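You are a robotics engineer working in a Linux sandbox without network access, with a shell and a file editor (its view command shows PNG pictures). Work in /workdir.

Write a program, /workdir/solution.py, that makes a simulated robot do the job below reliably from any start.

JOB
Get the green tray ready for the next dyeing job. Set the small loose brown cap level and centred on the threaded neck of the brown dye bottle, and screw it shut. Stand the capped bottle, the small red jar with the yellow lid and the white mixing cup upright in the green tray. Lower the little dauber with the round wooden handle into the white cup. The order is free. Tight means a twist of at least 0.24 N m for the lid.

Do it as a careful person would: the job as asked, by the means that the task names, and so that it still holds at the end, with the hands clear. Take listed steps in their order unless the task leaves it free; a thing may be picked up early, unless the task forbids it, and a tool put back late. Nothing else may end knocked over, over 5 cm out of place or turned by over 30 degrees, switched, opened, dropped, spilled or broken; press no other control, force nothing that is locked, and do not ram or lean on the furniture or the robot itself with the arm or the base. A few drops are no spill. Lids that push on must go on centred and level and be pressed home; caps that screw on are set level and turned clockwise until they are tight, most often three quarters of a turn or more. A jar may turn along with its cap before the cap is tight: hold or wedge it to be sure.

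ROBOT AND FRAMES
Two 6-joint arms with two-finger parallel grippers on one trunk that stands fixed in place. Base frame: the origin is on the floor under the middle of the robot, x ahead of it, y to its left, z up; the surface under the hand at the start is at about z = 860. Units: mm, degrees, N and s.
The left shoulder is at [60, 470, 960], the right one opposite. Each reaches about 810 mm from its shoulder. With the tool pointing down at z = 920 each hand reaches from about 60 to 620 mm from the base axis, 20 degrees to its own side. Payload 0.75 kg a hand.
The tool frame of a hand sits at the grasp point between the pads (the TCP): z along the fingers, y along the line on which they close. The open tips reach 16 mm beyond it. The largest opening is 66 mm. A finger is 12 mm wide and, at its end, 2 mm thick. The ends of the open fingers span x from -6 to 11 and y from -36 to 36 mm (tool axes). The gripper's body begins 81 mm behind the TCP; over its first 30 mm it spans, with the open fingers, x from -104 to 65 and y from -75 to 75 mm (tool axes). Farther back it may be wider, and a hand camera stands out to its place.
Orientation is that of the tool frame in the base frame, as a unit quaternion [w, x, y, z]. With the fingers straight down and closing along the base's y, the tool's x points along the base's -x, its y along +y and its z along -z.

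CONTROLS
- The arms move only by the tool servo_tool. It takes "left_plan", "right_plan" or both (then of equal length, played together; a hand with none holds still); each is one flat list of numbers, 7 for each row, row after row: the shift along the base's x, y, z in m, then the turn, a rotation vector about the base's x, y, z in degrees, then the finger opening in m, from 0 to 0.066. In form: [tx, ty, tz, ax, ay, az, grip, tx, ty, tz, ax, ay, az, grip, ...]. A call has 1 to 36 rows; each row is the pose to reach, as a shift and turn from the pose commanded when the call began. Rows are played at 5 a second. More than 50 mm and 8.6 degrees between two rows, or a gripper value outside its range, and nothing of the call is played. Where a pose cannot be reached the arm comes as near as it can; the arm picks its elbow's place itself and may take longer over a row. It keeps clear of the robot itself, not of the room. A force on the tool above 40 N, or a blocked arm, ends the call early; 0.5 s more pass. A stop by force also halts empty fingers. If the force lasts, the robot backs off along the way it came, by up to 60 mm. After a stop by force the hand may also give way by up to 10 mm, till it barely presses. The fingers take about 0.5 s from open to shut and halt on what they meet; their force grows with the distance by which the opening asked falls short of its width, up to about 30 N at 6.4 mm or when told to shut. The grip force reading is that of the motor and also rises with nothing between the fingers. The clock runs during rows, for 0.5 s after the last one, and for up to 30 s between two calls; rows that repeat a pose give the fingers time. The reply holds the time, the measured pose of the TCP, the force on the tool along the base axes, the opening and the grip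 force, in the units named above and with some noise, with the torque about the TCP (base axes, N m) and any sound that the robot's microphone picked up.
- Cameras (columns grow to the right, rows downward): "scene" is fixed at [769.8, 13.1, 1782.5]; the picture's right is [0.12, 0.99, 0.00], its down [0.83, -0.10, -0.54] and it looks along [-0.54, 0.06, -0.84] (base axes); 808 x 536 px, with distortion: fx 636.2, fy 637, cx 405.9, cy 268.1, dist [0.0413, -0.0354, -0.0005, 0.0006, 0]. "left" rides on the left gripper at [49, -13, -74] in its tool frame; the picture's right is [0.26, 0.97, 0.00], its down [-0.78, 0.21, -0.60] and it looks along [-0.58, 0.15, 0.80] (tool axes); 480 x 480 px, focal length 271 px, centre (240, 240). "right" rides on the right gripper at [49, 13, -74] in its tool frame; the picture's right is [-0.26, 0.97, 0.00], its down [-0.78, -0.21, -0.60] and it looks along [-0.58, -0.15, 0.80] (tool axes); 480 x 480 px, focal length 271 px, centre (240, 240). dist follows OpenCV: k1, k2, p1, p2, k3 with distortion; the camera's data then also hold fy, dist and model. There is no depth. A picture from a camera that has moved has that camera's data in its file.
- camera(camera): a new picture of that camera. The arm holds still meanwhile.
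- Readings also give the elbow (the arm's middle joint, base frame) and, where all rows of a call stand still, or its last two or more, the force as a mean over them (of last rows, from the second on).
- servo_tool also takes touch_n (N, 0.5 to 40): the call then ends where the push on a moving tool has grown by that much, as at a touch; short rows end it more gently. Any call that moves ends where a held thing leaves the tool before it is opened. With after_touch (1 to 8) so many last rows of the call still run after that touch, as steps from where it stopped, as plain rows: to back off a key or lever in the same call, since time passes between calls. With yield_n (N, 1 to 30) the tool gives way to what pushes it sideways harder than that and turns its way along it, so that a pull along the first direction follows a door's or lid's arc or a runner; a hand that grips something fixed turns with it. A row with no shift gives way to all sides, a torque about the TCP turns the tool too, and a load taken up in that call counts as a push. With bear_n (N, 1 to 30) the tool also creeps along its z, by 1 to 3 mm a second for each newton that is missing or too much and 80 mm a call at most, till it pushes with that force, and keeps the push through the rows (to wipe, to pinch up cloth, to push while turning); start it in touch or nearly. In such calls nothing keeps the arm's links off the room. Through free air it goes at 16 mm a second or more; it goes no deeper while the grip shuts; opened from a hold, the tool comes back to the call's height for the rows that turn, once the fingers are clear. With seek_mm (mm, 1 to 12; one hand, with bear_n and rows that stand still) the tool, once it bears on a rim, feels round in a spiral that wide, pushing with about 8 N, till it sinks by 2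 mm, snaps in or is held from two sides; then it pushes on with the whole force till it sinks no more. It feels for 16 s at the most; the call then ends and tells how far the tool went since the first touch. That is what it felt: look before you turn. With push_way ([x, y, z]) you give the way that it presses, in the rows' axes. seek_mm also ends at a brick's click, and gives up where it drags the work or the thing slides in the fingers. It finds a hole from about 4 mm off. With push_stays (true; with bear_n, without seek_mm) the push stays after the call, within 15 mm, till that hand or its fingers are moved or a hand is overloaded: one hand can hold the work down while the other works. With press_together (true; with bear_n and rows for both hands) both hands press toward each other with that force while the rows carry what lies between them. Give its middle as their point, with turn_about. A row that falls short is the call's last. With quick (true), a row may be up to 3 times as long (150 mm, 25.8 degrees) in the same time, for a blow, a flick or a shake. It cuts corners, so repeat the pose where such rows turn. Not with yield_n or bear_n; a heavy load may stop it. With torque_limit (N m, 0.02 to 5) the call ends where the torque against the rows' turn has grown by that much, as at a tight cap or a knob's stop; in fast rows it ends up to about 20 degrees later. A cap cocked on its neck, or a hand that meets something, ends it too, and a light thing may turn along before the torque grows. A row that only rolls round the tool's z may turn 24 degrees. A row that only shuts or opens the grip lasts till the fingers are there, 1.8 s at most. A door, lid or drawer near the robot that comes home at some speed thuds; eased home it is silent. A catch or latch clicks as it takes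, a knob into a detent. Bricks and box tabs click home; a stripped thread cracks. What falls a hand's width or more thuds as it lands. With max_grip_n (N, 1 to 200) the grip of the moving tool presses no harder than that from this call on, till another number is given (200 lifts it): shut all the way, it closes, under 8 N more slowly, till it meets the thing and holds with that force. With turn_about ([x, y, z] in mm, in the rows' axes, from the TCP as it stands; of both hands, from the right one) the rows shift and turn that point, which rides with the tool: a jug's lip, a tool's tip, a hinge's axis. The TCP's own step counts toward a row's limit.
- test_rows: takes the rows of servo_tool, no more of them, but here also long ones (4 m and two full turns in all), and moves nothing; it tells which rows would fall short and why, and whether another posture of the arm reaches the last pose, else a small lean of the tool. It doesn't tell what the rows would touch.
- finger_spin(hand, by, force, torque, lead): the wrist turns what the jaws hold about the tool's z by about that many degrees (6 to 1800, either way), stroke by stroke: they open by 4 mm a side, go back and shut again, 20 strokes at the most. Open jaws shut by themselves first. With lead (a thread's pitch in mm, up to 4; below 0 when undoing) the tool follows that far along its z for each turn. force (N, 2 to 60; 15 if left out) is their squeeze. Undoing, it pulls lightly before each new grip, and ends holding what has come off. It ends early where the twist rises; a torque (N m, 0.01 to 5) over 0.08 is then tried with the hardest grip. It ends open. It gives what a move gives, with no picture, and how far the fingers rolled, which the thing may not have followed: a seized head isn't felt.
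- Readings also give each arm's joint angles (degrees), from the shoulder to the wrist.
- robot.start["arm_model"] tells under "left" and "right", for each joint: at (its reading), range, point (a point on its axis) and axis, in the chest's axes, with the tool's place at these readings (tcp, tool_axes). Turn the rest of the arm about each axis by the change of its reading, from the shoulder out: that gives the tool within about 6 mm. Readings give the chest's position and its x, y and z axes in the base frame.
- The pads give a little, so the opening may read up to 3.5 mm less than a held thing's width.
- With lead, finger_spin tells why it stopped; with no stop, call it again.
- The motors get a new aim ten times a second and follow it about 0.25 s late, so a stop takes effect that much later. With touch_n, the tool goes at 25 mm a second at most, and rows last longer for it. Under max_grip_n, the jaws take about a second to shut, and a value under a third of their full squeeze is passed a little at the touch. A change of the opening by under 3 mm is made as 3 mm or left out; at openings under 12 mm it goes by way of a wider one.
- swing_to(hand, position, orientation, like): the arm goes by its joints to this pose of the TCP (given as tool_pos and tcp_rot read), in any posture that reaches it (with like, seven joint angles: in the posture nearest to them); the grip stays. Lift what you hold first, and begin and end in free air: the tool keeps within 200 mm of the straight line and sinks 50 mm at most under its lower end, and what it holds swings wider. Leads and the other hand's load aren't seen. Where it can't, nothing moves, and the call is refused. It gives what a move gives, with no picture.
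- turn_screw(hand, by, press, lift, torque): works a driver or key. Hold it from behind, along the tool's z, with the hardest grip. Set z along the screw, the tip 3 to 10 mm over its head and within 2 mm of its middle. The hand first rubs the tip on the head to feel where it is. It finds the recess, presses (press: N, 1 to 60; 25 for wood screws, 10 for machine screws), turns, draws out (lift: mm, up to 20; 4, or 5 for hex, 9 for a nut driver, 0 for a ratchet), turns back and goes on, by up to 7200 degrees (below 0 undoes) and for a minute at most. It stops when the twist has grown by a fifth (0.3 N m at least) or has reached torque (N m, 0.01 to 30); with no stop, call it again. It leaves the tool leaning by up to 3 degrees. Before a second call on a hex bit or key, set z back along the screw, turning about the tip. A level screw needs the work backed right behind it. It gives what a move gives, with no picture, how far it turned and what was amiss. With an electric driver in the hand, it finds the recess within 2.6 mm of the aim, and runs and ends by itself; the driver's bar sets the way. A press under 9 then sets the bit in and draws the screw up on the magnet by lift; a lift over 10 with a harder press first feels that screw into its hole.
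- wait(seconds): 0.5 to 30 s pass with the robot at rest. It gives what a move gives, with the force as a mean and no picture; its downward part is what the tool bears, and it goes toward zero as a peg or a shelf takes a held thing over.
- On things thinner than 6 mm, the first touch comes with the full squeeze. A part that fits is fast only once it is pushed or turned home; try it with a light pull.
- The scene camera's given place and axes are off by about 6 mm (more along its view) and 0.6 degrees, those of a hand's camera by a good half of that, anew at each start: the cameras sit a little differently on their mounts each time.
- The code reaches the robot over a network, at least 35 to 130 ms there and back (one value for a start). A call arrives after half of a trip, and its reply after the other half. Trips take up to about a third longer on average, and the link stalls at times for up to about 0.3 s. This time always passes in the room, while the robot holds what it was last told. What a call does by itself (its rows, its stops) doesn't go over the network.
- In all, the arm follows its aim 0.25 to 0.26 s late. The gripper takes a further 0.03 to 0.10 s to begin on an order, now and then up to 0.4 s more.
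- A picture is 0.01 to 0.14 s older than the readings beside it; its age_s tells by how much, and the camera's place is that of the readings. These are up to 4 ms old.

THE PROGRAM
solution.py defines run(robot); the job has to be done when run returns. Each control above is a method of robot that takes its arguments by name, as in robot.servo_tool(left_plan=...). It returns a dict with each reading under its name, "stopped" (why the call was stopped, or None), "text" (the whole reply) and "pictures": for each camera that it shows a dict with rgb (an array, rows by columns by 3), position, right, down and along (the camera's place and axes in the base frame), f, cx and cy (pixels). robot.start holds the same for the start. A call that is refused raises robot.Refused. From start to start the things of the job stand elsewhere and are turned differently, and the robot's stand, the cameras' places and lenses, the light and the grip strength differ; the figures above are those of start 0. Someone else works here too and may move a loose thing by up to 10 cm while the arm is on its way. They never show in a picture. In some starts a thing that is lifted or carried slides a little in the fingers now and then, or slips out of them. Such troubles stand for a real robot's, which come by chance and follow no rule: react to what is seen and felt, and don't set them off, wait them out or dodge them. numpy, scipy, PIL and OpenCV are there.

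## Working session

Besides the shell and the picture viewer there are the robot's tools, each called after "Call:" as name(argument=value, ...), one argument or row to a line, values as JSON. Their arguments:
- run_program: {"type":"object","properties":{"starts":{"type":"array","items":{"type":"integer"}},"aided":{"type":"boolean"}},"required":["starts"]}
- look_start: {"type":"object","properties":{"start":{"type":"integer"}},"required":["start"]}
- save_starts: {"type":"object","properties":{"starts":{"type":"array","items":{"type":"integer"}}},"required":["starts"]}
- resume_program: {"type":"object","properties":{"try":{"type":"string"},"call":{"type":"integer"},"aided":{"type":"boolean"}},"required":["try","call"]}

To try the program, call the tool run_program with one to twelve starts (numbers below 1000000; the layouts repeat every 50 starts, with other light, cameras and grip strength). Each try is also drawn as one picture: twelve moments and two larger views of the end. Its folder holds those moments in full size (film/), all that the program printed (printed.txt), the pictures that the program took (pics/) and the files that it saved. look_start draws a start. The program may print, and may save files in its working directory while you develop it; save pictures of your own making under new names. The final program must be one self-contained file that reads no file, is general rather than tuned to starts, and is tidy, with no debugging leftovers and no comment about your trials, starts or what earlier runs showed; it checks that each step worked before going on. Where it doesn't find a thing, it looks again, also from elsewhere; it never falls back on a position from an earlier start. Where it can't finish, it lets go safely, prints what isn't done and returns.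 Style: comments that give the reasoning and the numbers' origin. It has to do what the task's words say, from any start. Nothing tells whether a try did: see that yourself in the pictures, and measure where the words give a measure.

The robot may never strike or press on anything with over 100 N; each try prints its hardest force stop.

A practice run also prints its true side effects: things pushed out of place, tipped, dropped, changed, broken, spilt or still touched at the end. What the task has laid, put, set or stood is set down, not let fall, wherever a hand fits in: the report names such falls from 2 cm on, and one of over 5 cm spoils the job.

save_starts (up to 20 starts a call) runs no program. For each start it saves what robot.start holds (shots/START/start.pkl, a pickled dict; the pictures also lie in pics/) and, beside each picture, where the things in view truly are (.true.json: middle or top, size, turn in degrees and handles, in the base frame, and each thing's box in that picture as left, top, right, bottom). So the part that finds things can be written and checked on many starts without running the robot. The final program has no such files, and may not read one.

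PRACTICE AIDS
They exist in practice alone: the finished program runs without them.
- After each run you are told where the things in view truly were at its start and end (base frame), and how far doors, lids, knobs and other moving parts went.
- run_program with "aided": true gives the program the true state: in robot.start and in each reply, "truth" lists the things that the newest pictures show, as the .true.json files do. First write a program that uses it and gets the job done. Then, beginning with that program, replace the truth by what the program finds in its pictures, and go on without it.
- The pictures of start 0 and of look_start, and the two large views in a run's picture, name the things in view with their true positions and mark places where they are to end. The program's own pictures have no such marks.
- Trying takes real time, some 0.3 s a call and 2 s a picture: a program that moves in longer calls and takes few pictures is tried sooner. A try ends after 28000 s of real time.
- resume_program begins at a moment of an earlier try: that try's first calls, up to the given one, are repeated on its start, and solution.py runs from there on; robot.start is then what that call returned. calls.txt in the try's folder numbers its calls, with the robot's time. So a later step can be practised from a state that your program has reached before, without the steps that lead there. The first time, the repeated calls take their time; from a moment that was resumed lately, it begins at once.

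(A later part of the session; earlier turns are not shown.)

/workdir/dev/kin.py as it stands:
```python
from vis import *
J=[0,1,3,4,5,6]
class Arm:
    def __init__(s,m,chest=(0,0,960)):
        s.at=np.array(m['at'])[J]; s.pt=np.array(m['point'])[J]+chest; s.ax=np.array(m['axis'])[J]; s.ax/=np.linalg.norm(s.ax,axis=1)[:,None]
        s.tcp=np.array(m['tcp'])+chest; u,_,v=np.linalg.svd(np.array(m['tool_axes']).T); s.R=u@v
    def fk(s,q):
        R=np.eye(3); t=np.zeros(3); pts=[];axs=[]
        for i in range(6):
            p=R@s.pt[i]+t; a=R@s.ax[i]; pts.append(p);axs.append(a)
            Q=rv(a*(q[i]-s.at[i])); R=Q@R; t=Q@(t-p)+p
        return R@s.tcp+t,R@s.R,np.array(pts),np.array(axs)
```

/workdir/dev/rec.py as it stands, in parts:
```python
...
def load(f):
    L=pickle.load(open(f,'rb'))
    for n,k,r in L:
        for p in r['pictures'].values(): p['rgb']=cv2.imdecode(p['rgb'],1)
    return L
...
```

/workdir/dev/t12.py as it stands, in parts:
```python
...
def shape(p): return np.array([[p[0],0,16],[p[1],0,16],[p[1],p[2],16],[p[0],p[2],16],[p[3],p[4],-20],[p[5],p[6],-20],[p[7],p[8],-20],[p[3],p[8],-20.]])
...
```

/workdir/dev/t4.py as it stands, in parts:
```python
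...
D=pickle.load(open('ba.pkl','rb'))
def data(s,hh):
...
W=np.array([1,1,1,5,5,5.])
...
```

```bash
cd /workdir/dev; cat > t15.py <<'E'
from t4 import *
import json,glob
def truth(s):
    for f in glob.glob(f'../shots/{s}/pics/*.true.json'):
        for t in json.load(open(f))['things']:
            if 'centre' in t and 'tray' in t['name']: return np.array(t['centre'])
for s in D:
    for x in D[s]: x[3].p=truth(s)+(x[3].p-truth(s))/1.006
def fit(d,terms,A_):
    A=[];b=[]
    for e in d:
        M=[e['J']*[1,.6,.6,3,1.5,4],np.kron(np.eye(2),e['R'])*[3.5,3.5,3.5,.4,.4,.4]]
        p,R,pts,ax=A_.fk(e['q'])
        if 'base' in terms: M.append(np.eye(6)[:,:3]*3)
        if 'btilt' in terms: M.append(np.array([np.r_[np.cross(a,p-pts[0])*np.pi/180,a] for a in np.eye(3)[:2]]).T*.5)
        if 'tau' in terms: M.append((e['J']*e['tau'])[:,[1,2,4]]*.5)
        if 'mv' in terms: M.append(e['J']*e['mv']*.2)
        if 'len' in terms: M.append(np.array([np.r_[v/np.linalg.norm(v),0,0,0] for v in(pts[2]-pts[1],pts[4]-pts[2])]).T*2)
        if 'sc' in terms: M.append(e['J']*(e['q']-np.mean([k['q'] for k in d],0))/57.3*.5)
        A.append(np.hstack(M)*W[:,None]); b.append(e['x']*W)
    A=np.vstack(A);b=np.concatenate(b); w=np.ones(len(b))
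    for _ in range(5):
        x=np.linalg.solve(A.T*w@A+0.4*np.eye(A.shape[1]),A.T*w@b); r=b-A@x; w=1/(1+(r/1.5)**2)
    return x,r.reshape(-1,6)/W
for terms in ([],['base'],['btilt'],['tau'],['mv'],['len'],['sc'],['base','btilt'],['base','btilt','tau','mv','len','sc']):
    X=[];Rr=[]
    for s in D:
        for h in ('left','right'):
            x,r=fit(data(s,h),terms,Arm(pickle.load(open(f'../shots/{s}/start.pkl','rb'))['arm_model'][h])); X.append(x); Rr.append(r)
    X=np.array(X); print(terms,'mad',1.48*np.median(abs(np.vstack(Rr)),0),'\n    mean',X.mean(0)[12:] if terms else X.mean(0),'\n    sd  ',X.std(0)[12:] if terms else X.std(0))
E
python3 t15.py
```

```text
[] mad [ 0.71  0.69  0.85  0.05  0.05  0.04] 
    mean [ 0.08  0.00 -0.06 -0.05 -0.04  0.14  0.16  0.00  0.08 -0.14 -0.18 -0.01] 
    sd   [ 0.66  0.56  0.44  0.55  0.34  0.66  0.56  0.93  0.85  0.45  0.50  0.13]
['base'] mad [ 0.49  0.45  0.47  0.05  0.05  0.04] 
    mean [-0.17  0.38 -0.42] 
    sd   [ 0.98  0.65  0.45]
['btilt'] mad [ 0.46  0.55  0.54  0.04  0.05  0.03] 
    mean [-0.17 -0.40] 
    sd   [ 0.61  0.61]
['tau'] mad [ 0.63  0.67  0.66  0.07  0.06  0.05] 
    mean [ 0.03  0.02  0.20] 
    sd   [ 0.05  0.36  0.55]
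['mv'] mad [ 0.70  0.66  0.79  0.05  0.05  0.05] 
    mean [ 0.01  0.06  0.03  0.02  0.01  0.00] 
    sd   [ 0.12  0.08  0.10  0.12  0.08  0.07]
['len'] mad [ 0.66  0.60  0.68  0.05  0.05  0.04] 
    mean [ 0.44 -0.09] 
    sd   [ 0.58  0.77]
['sc'] mad [ 0.58  0.52  0.64  0.07  0.06  0.06] 
    mean [ 0.15  0.42  0.36  0.11  0.07  0.05] 
    sd   [ 0.44  0.44  0.48  0.21  0.34  0.15]
['base', 'btilt'] mad [ 0.38  0.43  0.38  0.03  0.04  0.03] 
    mean [ 0.09  0.37 -0.51  0.02 -0.48] 
    sd   [ 0.99  0.40  0.48  0.41  0.58]
['base', 'btilt', 'tau', 'mv', 'len', 'sc'] mad [ 0.33  0.30  0.32  0.03  0.03  0.02] 
    mean [-0.04  0.53 -0.56  0.06 -0.45  0.06 -0.00  0.15 -0.01  0.01  0.02 -0.00 -0.00 -0.01  0.27  0.31  0.02 -0.18  0.17  0.06  0.13  0.01] 
    sd   [ 1.04  0.35  0.32  0.43  0.60  0.07  0.20  0.27  0.05  0.03  0.06  0.04  0.04  0.05  0.49  0.43  0.14  0.37  0.26  0.07  0.27  0.07]
```

```bash
cd /workdir && ls -la . dev dev/src && cat dev/src/a_arm.py
```

```text
.:
total 32
drwxr-xr-x  7 agent agent 4096 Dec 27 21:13 .
drwxr-xr-x 22 root  root  4096 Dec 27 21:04 ..
drwxr-xr-x  4 agent agent 4096 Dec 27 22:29 dev
drwxr-xr-x  2 agent agent 4096 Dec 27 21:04 pics
drwxr-xr-x 24 agent agent 4096 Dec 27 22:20 runs
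drwxr-xr-x 22 agent agent 4096 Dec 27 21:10 shots
-rw-r--r--  1 agent agent 1953 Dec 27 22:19 solution.py
drwxr-xr-x  3 agent agent 4096 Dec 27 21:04 start0

dev:
total 578516
drwxr-xr-x 4 agent agent      4096 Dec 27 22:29 .
drwxr-xr-x 7 agent agent      4096 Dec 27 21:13 ..
drwxr-xr-x 2 agent agent      4096 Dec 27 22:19 __pycache__
-rw-r--r-- 1 agent agent 144567558 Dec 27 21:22 ba.pkl
-rw-r--r-- 1 agent agent      4822 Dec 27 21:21 ba.py
-rw-r--r-- 1 agent agent 145629331 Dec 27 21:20 cal.pkl
-rw-r--r-- 1 agent agent 289196414 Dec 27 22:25 cal2.pkl
-rw-r--r-- 1 agent agent      1381 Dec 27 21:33 calx.pkl
-rw-r--r-- 1 agent agent       599 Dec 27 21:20 kin.py
-rw-r--r-- 1 agent agent   3659801 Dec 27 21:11 m0.png
-rw-r--r-- 1 agent agent   3770523 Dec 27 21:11 m12.png
-rw-r--r-- 1 agent agent   1299444 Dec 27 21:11 m18.png
-rw-r--r-- 1 agent agent   3782063 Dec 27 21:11 m6.png
-rw-r--r-- 1 agent agent       809 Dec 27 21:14 mont.py
-rw-r--r-- 1 agent agent      4620 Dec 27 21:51 mot.py
-rw-r--r-- 1 agent agent       774 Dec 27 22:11 o1.txt
-rw-r--r-- 1 agent agent       775 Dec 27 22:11 o2.txt
-rw-r--r-- 1 agent agent      1308 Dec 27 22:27 off.py
-rw-r--r-- 1 agent agent       805 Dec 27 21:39 offs.pkl
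-rw-r--r-- 1 agent agent      1127 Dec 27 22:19 rec.py
-rw-r--r-- 1 agent agent      3880 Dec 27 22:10 shp.py
-rw-r--r-- 1 agent agent      2585 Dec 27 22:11 shp2.py
drwxr-xr-x 3 agent agent      4096 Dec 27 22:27 src
-rw-r--r-- 1 agent agent       541 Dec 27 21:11 summ.py
-rw-r--r-- 1 agent agent       774 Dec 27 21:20 t1.py
-rw-r--r-- 1 agent agent       907 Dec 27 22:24 t10.py
-rw-r--r-- 1 agent agent      2675 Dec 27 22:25 t11.py
-rw-r--r-- 1 agent agent      2050 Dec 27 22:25 t12.py
-rw-r--r-- 1 agent agent      2025 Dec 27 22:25 t13.py
-rw-r--r-- 1 agent agent      2311 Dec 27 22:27 t14.py
-rw-r--r-- 1 agent agent      1760 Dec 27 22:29 t15.py
-rw-r--r-- 1 agent agent       766 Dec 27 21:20 t2.py
-rw-r--r-- 1 agent agent       769 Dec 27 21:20 t3.py
-rw-r--r-- 1 agent agent      1921 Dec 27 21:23 t4.py
-rw-r--r-- 1 agent agent       786 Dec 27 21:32 t5.py
-rw-r--r-- 1 agent agent      1723 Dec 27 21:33 t6.py
-rw-r--r-- 1 agent agent       555 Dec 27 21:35 t7.py
-rw-r--r-- 1 agent agent      1300 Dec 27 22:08 t8.py
-rw-r--r-- 1 agent agent       790 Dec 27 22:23 t9.py
-rw-r--r-- 1 agent agent    334847 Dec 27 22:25 v.png
-rw-r--r-- 1 agent agent      3741 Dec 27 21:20 vis.py

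dev/src:
total 48
drwxr-xr-x 3 agent agent 4096 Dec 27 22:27 .
drwxr-xr-x 4 agent agent 4096 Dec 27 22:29 ..
drwxr-xr-x 2 agent agent 4096 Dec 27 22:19 __pycache__
-rw-r--r-- 1 agent agent 8121 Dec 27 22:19 a_arm.py
-rw-r--r-- 1 agent agent 3344 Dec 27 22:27 b_shape.py
-rw-r--r-- 1 agent agent 9582 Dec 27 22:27 c_see.py
-rw-r--r-- 1 agent agent 9916 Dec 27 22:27 d_world.py
import numpy as np
import cv2
from numpy.linalg import inv, norm
from scipy.spatial.transform import Rotation

BENCH = 860.0       # height of the bench top (task sheet)
WIDE = 66.0         # largest finger opening (task sheet)
UP = np.array([0.0, 0.0, 1.0])


class Trouble(Exception):
    """A step did not work out; the text says what was seen or felt."""


# ---------------------------------------------------------------- geometry

def frame(position, rotation=np.eye(3)):
    pose = np.eye(4)
    pose[:3, :3], pose[:3, 3] = rotation, position
    return pose


def nudge(change):
    """The pose of a small change: a shift, then a rotation vector in degrees."""
    return frame(change[:3], cv2.Rodrigues(np.radians(change[3:6]))[0])


def about_z(degrees):
    c, s = np.cos(np.radians(degrees)), np.sin(np.radians(degrees))
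    return np.array([[c, -s, 0], [s, c, 0], [0, 0, 1]])


def about_y(degrees):
    c, s = np.cos(np.radians(degrees)), np.sin(np.radians(degrees))
    return np.array([[c, 0, s], [0, 1, 0], [-s, 0, c]])


def carry(pose, points):
    return points @ pose[:3, :3].T + pose[:3, 3]


def angle(y, x):
    return np.degrees(np.arctan2(y, x))


def grid(xs, ys):
    return np.stack(np.meshgrid(xs, ys, indexing='ij'), -1).reshape(-1, 2)


def square(half, step):
    """Offsets on a square grid around zero."""
    ticks = np.arange(-round(half / step), round(half / step) + 1) * step
    return grid(ticks, ticks)


# -------------------------------------------------------------------- arms

class Arm:
    """One arm. It is sent to aims: [x, y, z, tilt, roll] of the true TCP.

    The tool always stays in the upright plane through the shoulder. Tilt 0 is
    straight down and 90 level, away from the shoulder; roll is about the tool.
    """

    # The upper arm is cranked: its line from shoulder to elbow runs 60 mm
    # aside in 300 mm (arm model).
    CRANK = 11.31
    # Measured friction: how far each joint trails its command, in degrees.
    TRAIL = np.array([0.1, 1.0, 0.55, 0.25, 0.3, 0.1])

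    def __init__(self, robot, side):
        self.robot, self.side = robot, side
        model = robot.start['arm_model'][side]
        points = np.array(model['point'] + [model['tcp']])[[1, 3, 5, 7]]
        self.shoulder = points[0] + robot.start['chest position']
        self.links = norm(np.diff(points, axis=0), axis=1)
        # One arm is the other's mirror image, so its twisting joints count backwards.
        up = np.sign(model['axis'][0][2])
        self.signs = np.array([up, 1, 1, up, 1, up])
        self.errors = np.zeros(6)   # true joint angles minus read ones
        self.opening = WIDE
        self.note(robot.start)
        self.camera = inv(self.read) @ camera_frame(robot.start['pictures'][side])

    def note(self, reply):
        def reading(name):
            return np.array(reply[f'{self.side}_{name}'], float)
        turn = Rotation.from_quat(np.roll(reading('tcp_rot'), -1))
        self.read = frame(reading('tool_pos'), turn.as_matrix())
        self.joints = np.delete(reading('joint angles'), 2) * self.signs
        self.width = float(reading('width'))
        self.force, self.moment = reading('ft_force'), reading('moment')
        self.stopped = reply.get('stopped')
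        self.text = reply.get('text')

    def forward(self, joints):
        upper = about_z(joints[0]) @ about_y(joints[1] + self.CRANK)
        fore = upper @ about_y(joints[2] - self.CRANK)
        tool = fore @ about_z(joints[3]) @ about_y(joints[4]) @ about_z(joints[5])
        return frame(self.shoulder + self.links @ [upper[:, 2], fore[:, 2], tool[:, 2]], tool)

    def heading(self, point):
        return angle(point[1] - self.shoulder[1], point[0] - self.shoulder[0])

    def pose_at(self, aim):
        return frame(aim[:3], about_z(self.heading(aim)) @ about_y(180 - aim[3]) @ about_z(aim[4]))

    def wrist_at(self, aim):
        """From the shoulder to the wrist: outwards and upwards."""
        tilt = np.radians(aim[3])
        return np.array([norm(aim[:2] - self.shoulder[:2]) - self.links[2] * np.sin(tilt),
                         aim[2] - self.shoulder[2] + self.links[2] * np.cos(tilt)])

    def joints_at(self, aim):
        wrist = self.wrist_at(aim)
        a, b = self.links[:2]
        bend = np.arccos(np.clip((wrist @ wrist - a * a - b * b) / (2 * a * b), -1, 1))
        lean = angle(*wrist) - angle(b * np.sin(bend), a + b * np.cos(bend))
        bend = np.degrees(bend)
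        return np.array([self.heading(aim), lean - self.CRANK, bend + self.CRANK,
                         0, 180 - aim[3] - lean - bend, aim[4]])

    def reaches(self, aim):
        """Is the aim well inside the joints' ranges (arm model)?

        With the wrist over 580 mm out the elbow is so straight that its
        friction alone reads as the 40 N that stop a move.
        """
        wrist, joints = self.wrist_at(aim), self.joints_at(aim)
        return wrist[0] > 100 and norm(wrist) < 580 and joints[1] < 66 and -100 < joints[4] < 120

    @property
    def pose(self):
        return self.forward(self.joints + self.errors) @ inv(self.forward(self.joints)) @ self.read

    @property
    def aim(self):
        pose = self.pose
        local = about_z(-self.heading(pose[:3, 3])) @ pose[:3, :3]
        tilt = angle(local[0, 2], -local[2, 2])
        rolled = about_y(tilt - 180) @ local
        return np.r_[pose[:3, 3], tilt, angle(rolled[1, 0], rolled[0, 0])]

    def play(self, poses, **options):
        """Sends one row for each pose, as the change from the pose now read."""
        rows = []
        for pose in poses:
            turn = Rotation.from_matrix(pose[:3, :3] @ self.read[:3, :3].T)
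            rows += [*(pose[:3, 3] - self.read[:3, 3]) / 1000, *turn.as_rotvec(degrees=True),
                     self.opening / 1000]
        self.note(self.robot.servo_tool(**{self.side + '_plan': [float(v) for v in rows]}, **options))

    def follow(self, aims, **options):
        """Runs through closely spaced aims.

        Each joint is led by most of what it trails (all of it would overshoot).
        The last row takes the lead back, so every call starts unstrained.
        """
        for first in range(0, len(aims), 30):
            poses, lead, mark = [], np.zeros(6), self.joints + self.errors
            for aim in aims[first:first + 30]:
                joints = self.joints_at(aim)
                moving = abs(joints - mark) > 0.1   # the readings' step
                lead = np.where(moving, 0.8 * self.TRAIL * np.sign(joints - mark), lead)
                mark = np.where(moving, joints, mark)
                poses.append(self.forward(joints - self.errors + lead))
            self.play(poses + poses[-1:] * 2 + [self.forward(joints - self.errors)], **options)
            if self.stopped:
                return

    def move(self, *aims, step=25.0):
        """Goes in straight lines through the aims, step mm a row."""
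        self.follow(between([self.aim, *aims], step))
        if self.stopped:
            raise Trouble(f'the {self.side} arm was stopped: {self.stopped}')

    def settle(self, aim, aside=1.5, height=2.5):
        """Corrects until the TCP is that near the aim; each move scatters by about 1 mm."""
        for _ in range(8):
            miss = self.aim - aim
            if norm(miss[:2]) < aside and abs(miss[2]) < height and norm(miss[3:]) < 1.5:
                return
            self.move(aim, step=10)

    def grip(self, opening, force=200):
        self.opening = opening
        self.play([self.read] * 2, max_grip_n=force)


def between(aims, step):
    """Aims along straight lines, at most step mm and step / 5 degrees apart."""
    path = []
    for start, end in zip(aims, aims[1:]):
        change = end - start
        count = int(np.ceil(max(norm(change[:3]), 5 * norm(change[3:]), 0.1) / step))
        path += [start + change * (k + 1) / count for k in range(count)]
    return path


def camera_frame(picture):
    axes = np.transpose([picture['right'], picture['down'], picture['along']])
    return frame(picture['position'], Rotation.from_matrix(axes).as_matrix())
```

```bash
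cd /workdir && cat dev/src/b_shape.py dev/src/c_see.py
```

```text
from a_arm import *
# ------------------------------------------------------- shapes and colours

def lathe(*rings):
    """Points on rings of (radius, height) around the z axis."""
    turn = np.linspace(0, 2 * np.pi, 40, endpoint=False)
    return np.vstack([np.c_[r * np.cos(turn), r * np.sin(turn), np.full(40, z)] for r, z in rings])


def rounded_box(*rings):
    """Points on rectangles of (half width, half length, height) with 6 mm corners."""
    corner = lathe((6, 0))
    return np.vstack([corner + np.sign(corner + 1e-9) * [a - 6, b - 6, 0] + z * UP for a, b, z in rings])


def fingers(opening, corners):
    """Both fingers in the tool frame, from one's corners (y counted from its pad)."""
    return [(corners + [0, opening / 2, 0]) * [1, side, 1] for side in (-1, 1)]


# All sizes are measured in the cameras' pictures. A finger is a wedge: its last
# 36 mm serve to calibrate the camera, and its whole bulk hides part of the room.
FINGER_END = np.array([[-1.3, 0, 16], [8.8, 0, 16], [8.8, 1.7, 16], [-1.3, 1.7, 16],
                       [-13.7, 3.4, -20], [14, 2, -20], [15.9, 18, -20], [-13.7, 18, -20]])
FINGER_BULK = np.array([[-3, -1, 17], [10, -1, 17], [10, 3, 17], [-3, 3, 17],
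                        [-30, 5, -62], [22, 3, -62], [26, 40, -62], [-30, 40, -62.0]])

# A thing is a stack of convex parts, each with the colours it may show. Parts
# without colours are lines on clear glass: they hide nothing.
SHAPES = {
    'tray': [(rounded_box((61.2, 126.5, 0), (64.8, 129.2, 25)), ('green',))],
    'cup': [(lathe((27.8, 0), (36, 75)), ('white',))],
    'jar': [(lathe((23.8, 0), (25.8, 4), (25.8, 43), (24.2, 49.3)), ('red', 'paper')),
            (lathe((25.2, 49.3), (25.2, 56.3), (21.6, 60)), ('yellow',))],
    'dauber': [(lathe((18.3, 0), (18.3, 16.3)), ('felt',)),
               (lathe((10.8, 16.3), (10.8, 66.3), (7.2, 70)), ('beech',))],
    'cap': [(lathe((14.9, 0), (14.9, 15.5)), ('brown',)), (lathe((14.7, 15.6)), ('plum',))],
    'bottle': [(lathe((24.3, 2), (24.3, 18.4)), ('dye',)),
               (lathe((26.3, 18.4), (26.3, 71.6)), ('paper', 'dye')),
               (lathe((26.3, 71.6), (26.3, 85.2)), ('brown', 'dye', 'glass')),
               (lathe((14.9, 111.2), (14.9, 112)), ()), (lathe((12.4, 112.8)), ())],
}

# Colours are taken relative to the bench's wood, which cancels exposure and
# cast: log brightness, log red/green, log green/blue. Each material lies near a
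# line from its lit to its shaded colour; the last entry is the scatter about it.
COLOURS = {
    'bench': ((0.25, -0.02, -0.04), (-0.6, 0.06, 0.1), (0.15, 0.035, 0.045)),
    'white': ((0.6, -0.22, -0.22), (-0.4, -0.12, -0.1), (0.15, 0.05, 0.05)),
    'paper': ((0.45, -0.15, -0.14), (-0.4, -0.07, -0.05), (0.15, 0.04, 0.045)),
    'red': ((-0.1, 0.4, 0.0), (-1.7, 1.3, 0.6), (0.3, 0.18, 0.25)),
    'yellow': ((0.5, -0.12, -0.08), (-0.8, 0.17, 1.35), (0.13, 0.06, 0.12)),
    'felt': ((-0.4, -0.02, -0.1), (-1.4, 0.17, 0.08), (0.15, 0.06, 0.07)),
    'beech': ((0.3, 0.03, 0.02), (-1.2, 0.27, 0.95), (0.15, 0.045, 0.1)),
    'brown': ((-0.8, 0.26, 0.25), (-1.8, 0.48, 0.9), (0.2, 0.07, 0.16)),
    'plum': ((0.2, -0.03, -0.19), (-0.9, 0.4, 0.13), (0.15, 0.05, 0.06)),
    'dye': ((-0.6, 0.04, 0.12), (-1.5, 0.08, 0.35), (0.2, 0.06, 0.1)),
    'glass': ((-0.3, -0.03, -0.02), (-1.0, 0.02, 0.1), (0.15, 0.05, 0.07)),
}
from b_shape import *
# ----------------------------------------------------------------- pictures

def sample(image, pixels):
    """Bilinear samples at an (n, 2) or (n, m, 2) array of pixels."""
    if pixels.size == 0:
        return np.zeros(pixels.shape[:-1] + image.shape[2:])
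    values = cv2.remap(image, np.float32(pixels if pixels.ndim == 3 else pixels[None]), None,
                       cv2.INTER_LINEAR, borderMode=cv2.BORDER_REPLICATE)
    return values if pixels.ndim == 3 else values[0]


def at_height(places, z):
    return np.c_[places, np.full(len(places), z)]


class View:
    """One picture, with the readings that say where it was taken."""

    def __init__(self, picture, arm=None):
        self.arm, self.name = arm, arm.side if arm else 'scene'
        self.given = camera_frame(picture)
        self.focal = np.array([picture['f'], picture.get('fy', picture['f'])])
        self.centre = np.array([picture['cx'], picture['cy']]) - 0.5   # to pixel indices
        self.dist = picture.get('dist')
        if arm:
            self.joints, self.width = arm.joints, arm.width
            self.bent = inv(arm.forward(arm.joints)) @ self.given @ inv(arm.camera)
        self.place(np.zeros(18))
        self.rgb = np.float32(picture['rgb'])
        # Blur mixes light, not grey levels: edges lie true only with the gamma undone.
        self.light = cv2.GaussianBlur(255 * (self.rgb / 255) ** 2.2, (0, 0), 0.6)
        red, green, blue = cv2.split(self.rgb)
        self.tints = {'green': np.float32((green > 1.2 * red + 10) & (green > 1.15 * blue))}
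        self.colour = None
        self.inner = np.pad(np.ones(np.subtract(red.shape, 8), np.float32), 4)
        self.clear = self.inner

    def place(self, errors):
        """Sets where tool and camera truly are, from the errors of mount, joints and this shot."""
        self.shot = errors[12:].copy()
        if self.arm:
            self.tool = self.arm.forward(self.joints + errors[6:12]) @ self.bent @ nudge(self.shot)
            self.camera = self.tool @ self.arm.camera @ nudge(errors)
        else:
            self.camera = self.given @ nudge(errors) @ nudge(self.shot)

    def mask_fingers(self):
        self.clear = self.inner.copy()
        for corners in fingers(self.width, FINGER_BULK) if self.arm else []:
            self.blank(carry(self.tool, corners))

    def blank(self, points):
        cv2.fillConvexPoly(self.clear, cv2.convexHull(np.int32(self.pixels(points))), 0)

    def depth(self, points):
        return (points - self.camera[:3, 3]) @ self.camera[:3, 2]

    def pixels(self, points):
        seen = (points - self.camera[:3, 3]) @ self.camera[:3, :3]
        flat = np.clip(seen[..., :2] / np.maximum(seen[..., 2:], 1.0), -20, 20)
        if self.dist is not None:
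            k1, k2, p1, p2, _ = self.dist
            spread = np.minimum(np.sum(flat * flat, -1, keepdims=True), 1.0)
            skew = np.array([p2, p1])
            flat = flat * (1 + spread * (k1 + spread * k2) + 2 * (flat @ skew)[..., None]) + spread * skew
        return flat * self.focal + self.centre

    def take_colours(self, otherwise):
        """Relates all colours to the wood in view (or to the given one) and returns that."""
        pixels = self.pixels(at_height(grid(np.arange(300, 640, 12), np.arange(-450, 450, 12)), BENCH))
        wood = sample(self.rgb, pixels)[sample(self.clear, pixels) > 0.9]
        wood = wood[(wood[:, 0] > wood[:, 1]) & (wood[:, 1] > wood[:, 2]) & (wood[:, 0] > 90)]
        wood = np.median(wood, 0) if len(wood) > 40 else otherwise
        logs = np.log((cv2.GaussianBlur(self.rgb, (0, 0), 0.7) + 10) / np.float32(wood + 10))
        self.colour = cv2.transform(logs, np.array([[1 / 3, 1 / 3, 1 / 3], [1, -1, 0], [0, 1, -1]]))
        return wood

    def likeness(self, name):
        lit, shaded, scatter = np.float32(COLOURS[name])
        way, off = (shaded - lit) / scatter, (self.colour - lit) / scatter
        off -= np.clip(off @ way / (way @ way), 0, 1)[..., None] * way
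        return np.exp(-0.25 * np.einsum('ijk,ijk->ij', off, off))

    def tint(self, *names):
        """For each pixel, 0 to 1: is it one of these materials rather than bench or anything else?"""
        if 'bench' not in self.tints:
            self.tints['bench'] = self.likeness('bench')
        for name in set(names) - set(self.tints):
            likeness = self.likeness(name)
            self.tints[name] = likeness / (likeness + self.tints['bench'] + 0.05)
        if names not in self.tints:
            self.tints[names] = np.max([self.tints[name] for name in names], 0)
        return self.tints[names]

    def hull(self, points):
        """The outline of a convex part: evenly spread points on it and their outward normals."""
        pixels = self.pixels(points)
        corners = cv2.convexHull(np.float32(pixels), returnPoints=False)[:, 0]
        after = np.roll(corners, -1)
        sides = pixels[after] - pixels[corners]
        lengths = norm(sides, axis=1) + 1e-9
        ends = np.cumsum(lengths)
        along = np.linspace(0, ends[-1], int(np.clip(ends[-1] / 2.5, 12, 200)), endpoint=False)
        k = np.searchsorted(ends, along, 'right')
        back = ((ends[k] - along) / lengths[k])[:, None]
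        samples = points[corners[k]] * back + points[after[k]] * (1 - back)
        return samples, sides[k, ::-1] * [1, -1] / lengths[k, None]

    def outside(self, points, hulls):
        """Which points are clear of all these outlines, by more than the blur?"""
        pixels, clear = self.pixels(points), np.ones(len(points), bool)
        for rim, normals in hulls:
            clear &= (pixels @ normals.T - np.sum(self.pixels(rim) * normals, 1)).max(1) > 1.5
        return clear

    def outline(self, parts, pose):
        """A thing's edges (points, normals) and, part by part, points on its coloured faces.

        Of stacked parts, those nearer to the camera's height hide the others.
        """
        height = carry(inv(pose), self.camera[:3, 3])[2]
        hulls, edges, faces = [], [], []
        for corners, colours in sorted(parts, key=lambda part: abs(part[0][:, 2].mean() - height)):
            corners = carry(pose, corners)
            rim, normals = self.hull(corners)
            shown = self.outside(rim, hulls)
            edges.append((rim[shown], normals[shown]))
            if colours:
                few = rim[::len(rim) // 12]
                face = np.vstack([few + share * (corners.mean(0) - few) for share in (0.15, 0.35, 0.6)])
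                faces.append((face[self.outside(face, hulls)], colours))
                hulls.append((rim, normals))
        return *map(np.vstack, zip(*edges)), faces

    def colour_score(self, parts, pose, shifts):
        """For each shift: how much better the thing's colours fill its outline than surround it.

        Also returns the share of it that is in the clear.
        """
        def mean_tint(points, colours):
            pixels = self.pixels(points + shifts[:, None])
            clear = sample(self.clear, pixels)
            return np.sum(sample(self.tint(*colours), pixels) * clear, 1), clear.sum(1)
        faces = self.outline(parts, pose)[2]
        total = weight = seen = 0
        for points, colours in faces:
            tint, count = mean_tint(points, colours)
            # Once a few points of a part show, it counts as much as any other part.
            total, weight, seen = total + tint / (count + 2), weight + count / (count + 2), seen + count
        rim = self.hull(carry(pose, np.vstack([corners for corners, colours in parts if colours])))[0]
        rim = rim[::len(rim) // 12]
        away = rim - rim.mean(0)
        tint, count = mean_tint(rim + 8 * away / norm(away, axis=1)[:, None],
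                                sorted({name for _, colours in faces for name in colours}))
        return total / (weight + 1e-6) - 0.7 * tint / (count + 1), seen / sum(len(p) for p, _ in faces)

    def edge_score(self, points, normals, shifts):
        """For each shift: how much more the picture changes across these edges than along them."""
        pixels = self.pixels(points + shifts[:, None])

        def change(way):
            step = norm(sample(self.rgb, pixels + way) - sample(self.rgb, pixels - way), axis=2)
            return step / (step + 15)   # 15 grey levels, well over the grain, count as half an edge
        return np.mean(change(normals) - change(normals[:, ::-1] * [1, -1]), 1)

    def edges(self, pixels, normals, reach, green):
        """The best edge within reach of each pixel, along its normal, and whether there is one."""
        steps = np.arange(-reach - 1, reach + 1.1, 0.5)
        line = pixels[:, None] + steps[:, None] * normals[:, None]
        if green:
            # Only where the green ends, not at the rim's highlights.
            colour = sample(self.rgb, line) @ [-1, 1, 0]
            within, beyond = (sample(self.tint('green'), line[:, 1:-1] + k * normals[:, None]) for k in (-2.5, 2.5))
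            slope = (colour[:, :-2] - colour[:, 2:]) * within * (1 - beyond)
        else:
            colour = sample(self.light, line)
            slope = norm(colour[:, :-2] - colour[:, 2:], axis=2)
        best = np.argmax(slope[:, 1:-1] * np.exp(-0.5 * (steps[2:-2] / reach) ** 2), 1)
        before, peak, behind = (slope[np.arange(len(best)), best + k] for k in range(3))
        offset = steps[2:-2][best] + 0.25 * (before - behind) / np.minimum(before + behind - 2 * peak, -1e-6)
        return pixels + offset[:, None] * normals, (peak >= np.maximum(before, behind)) & (peak > 5)
```

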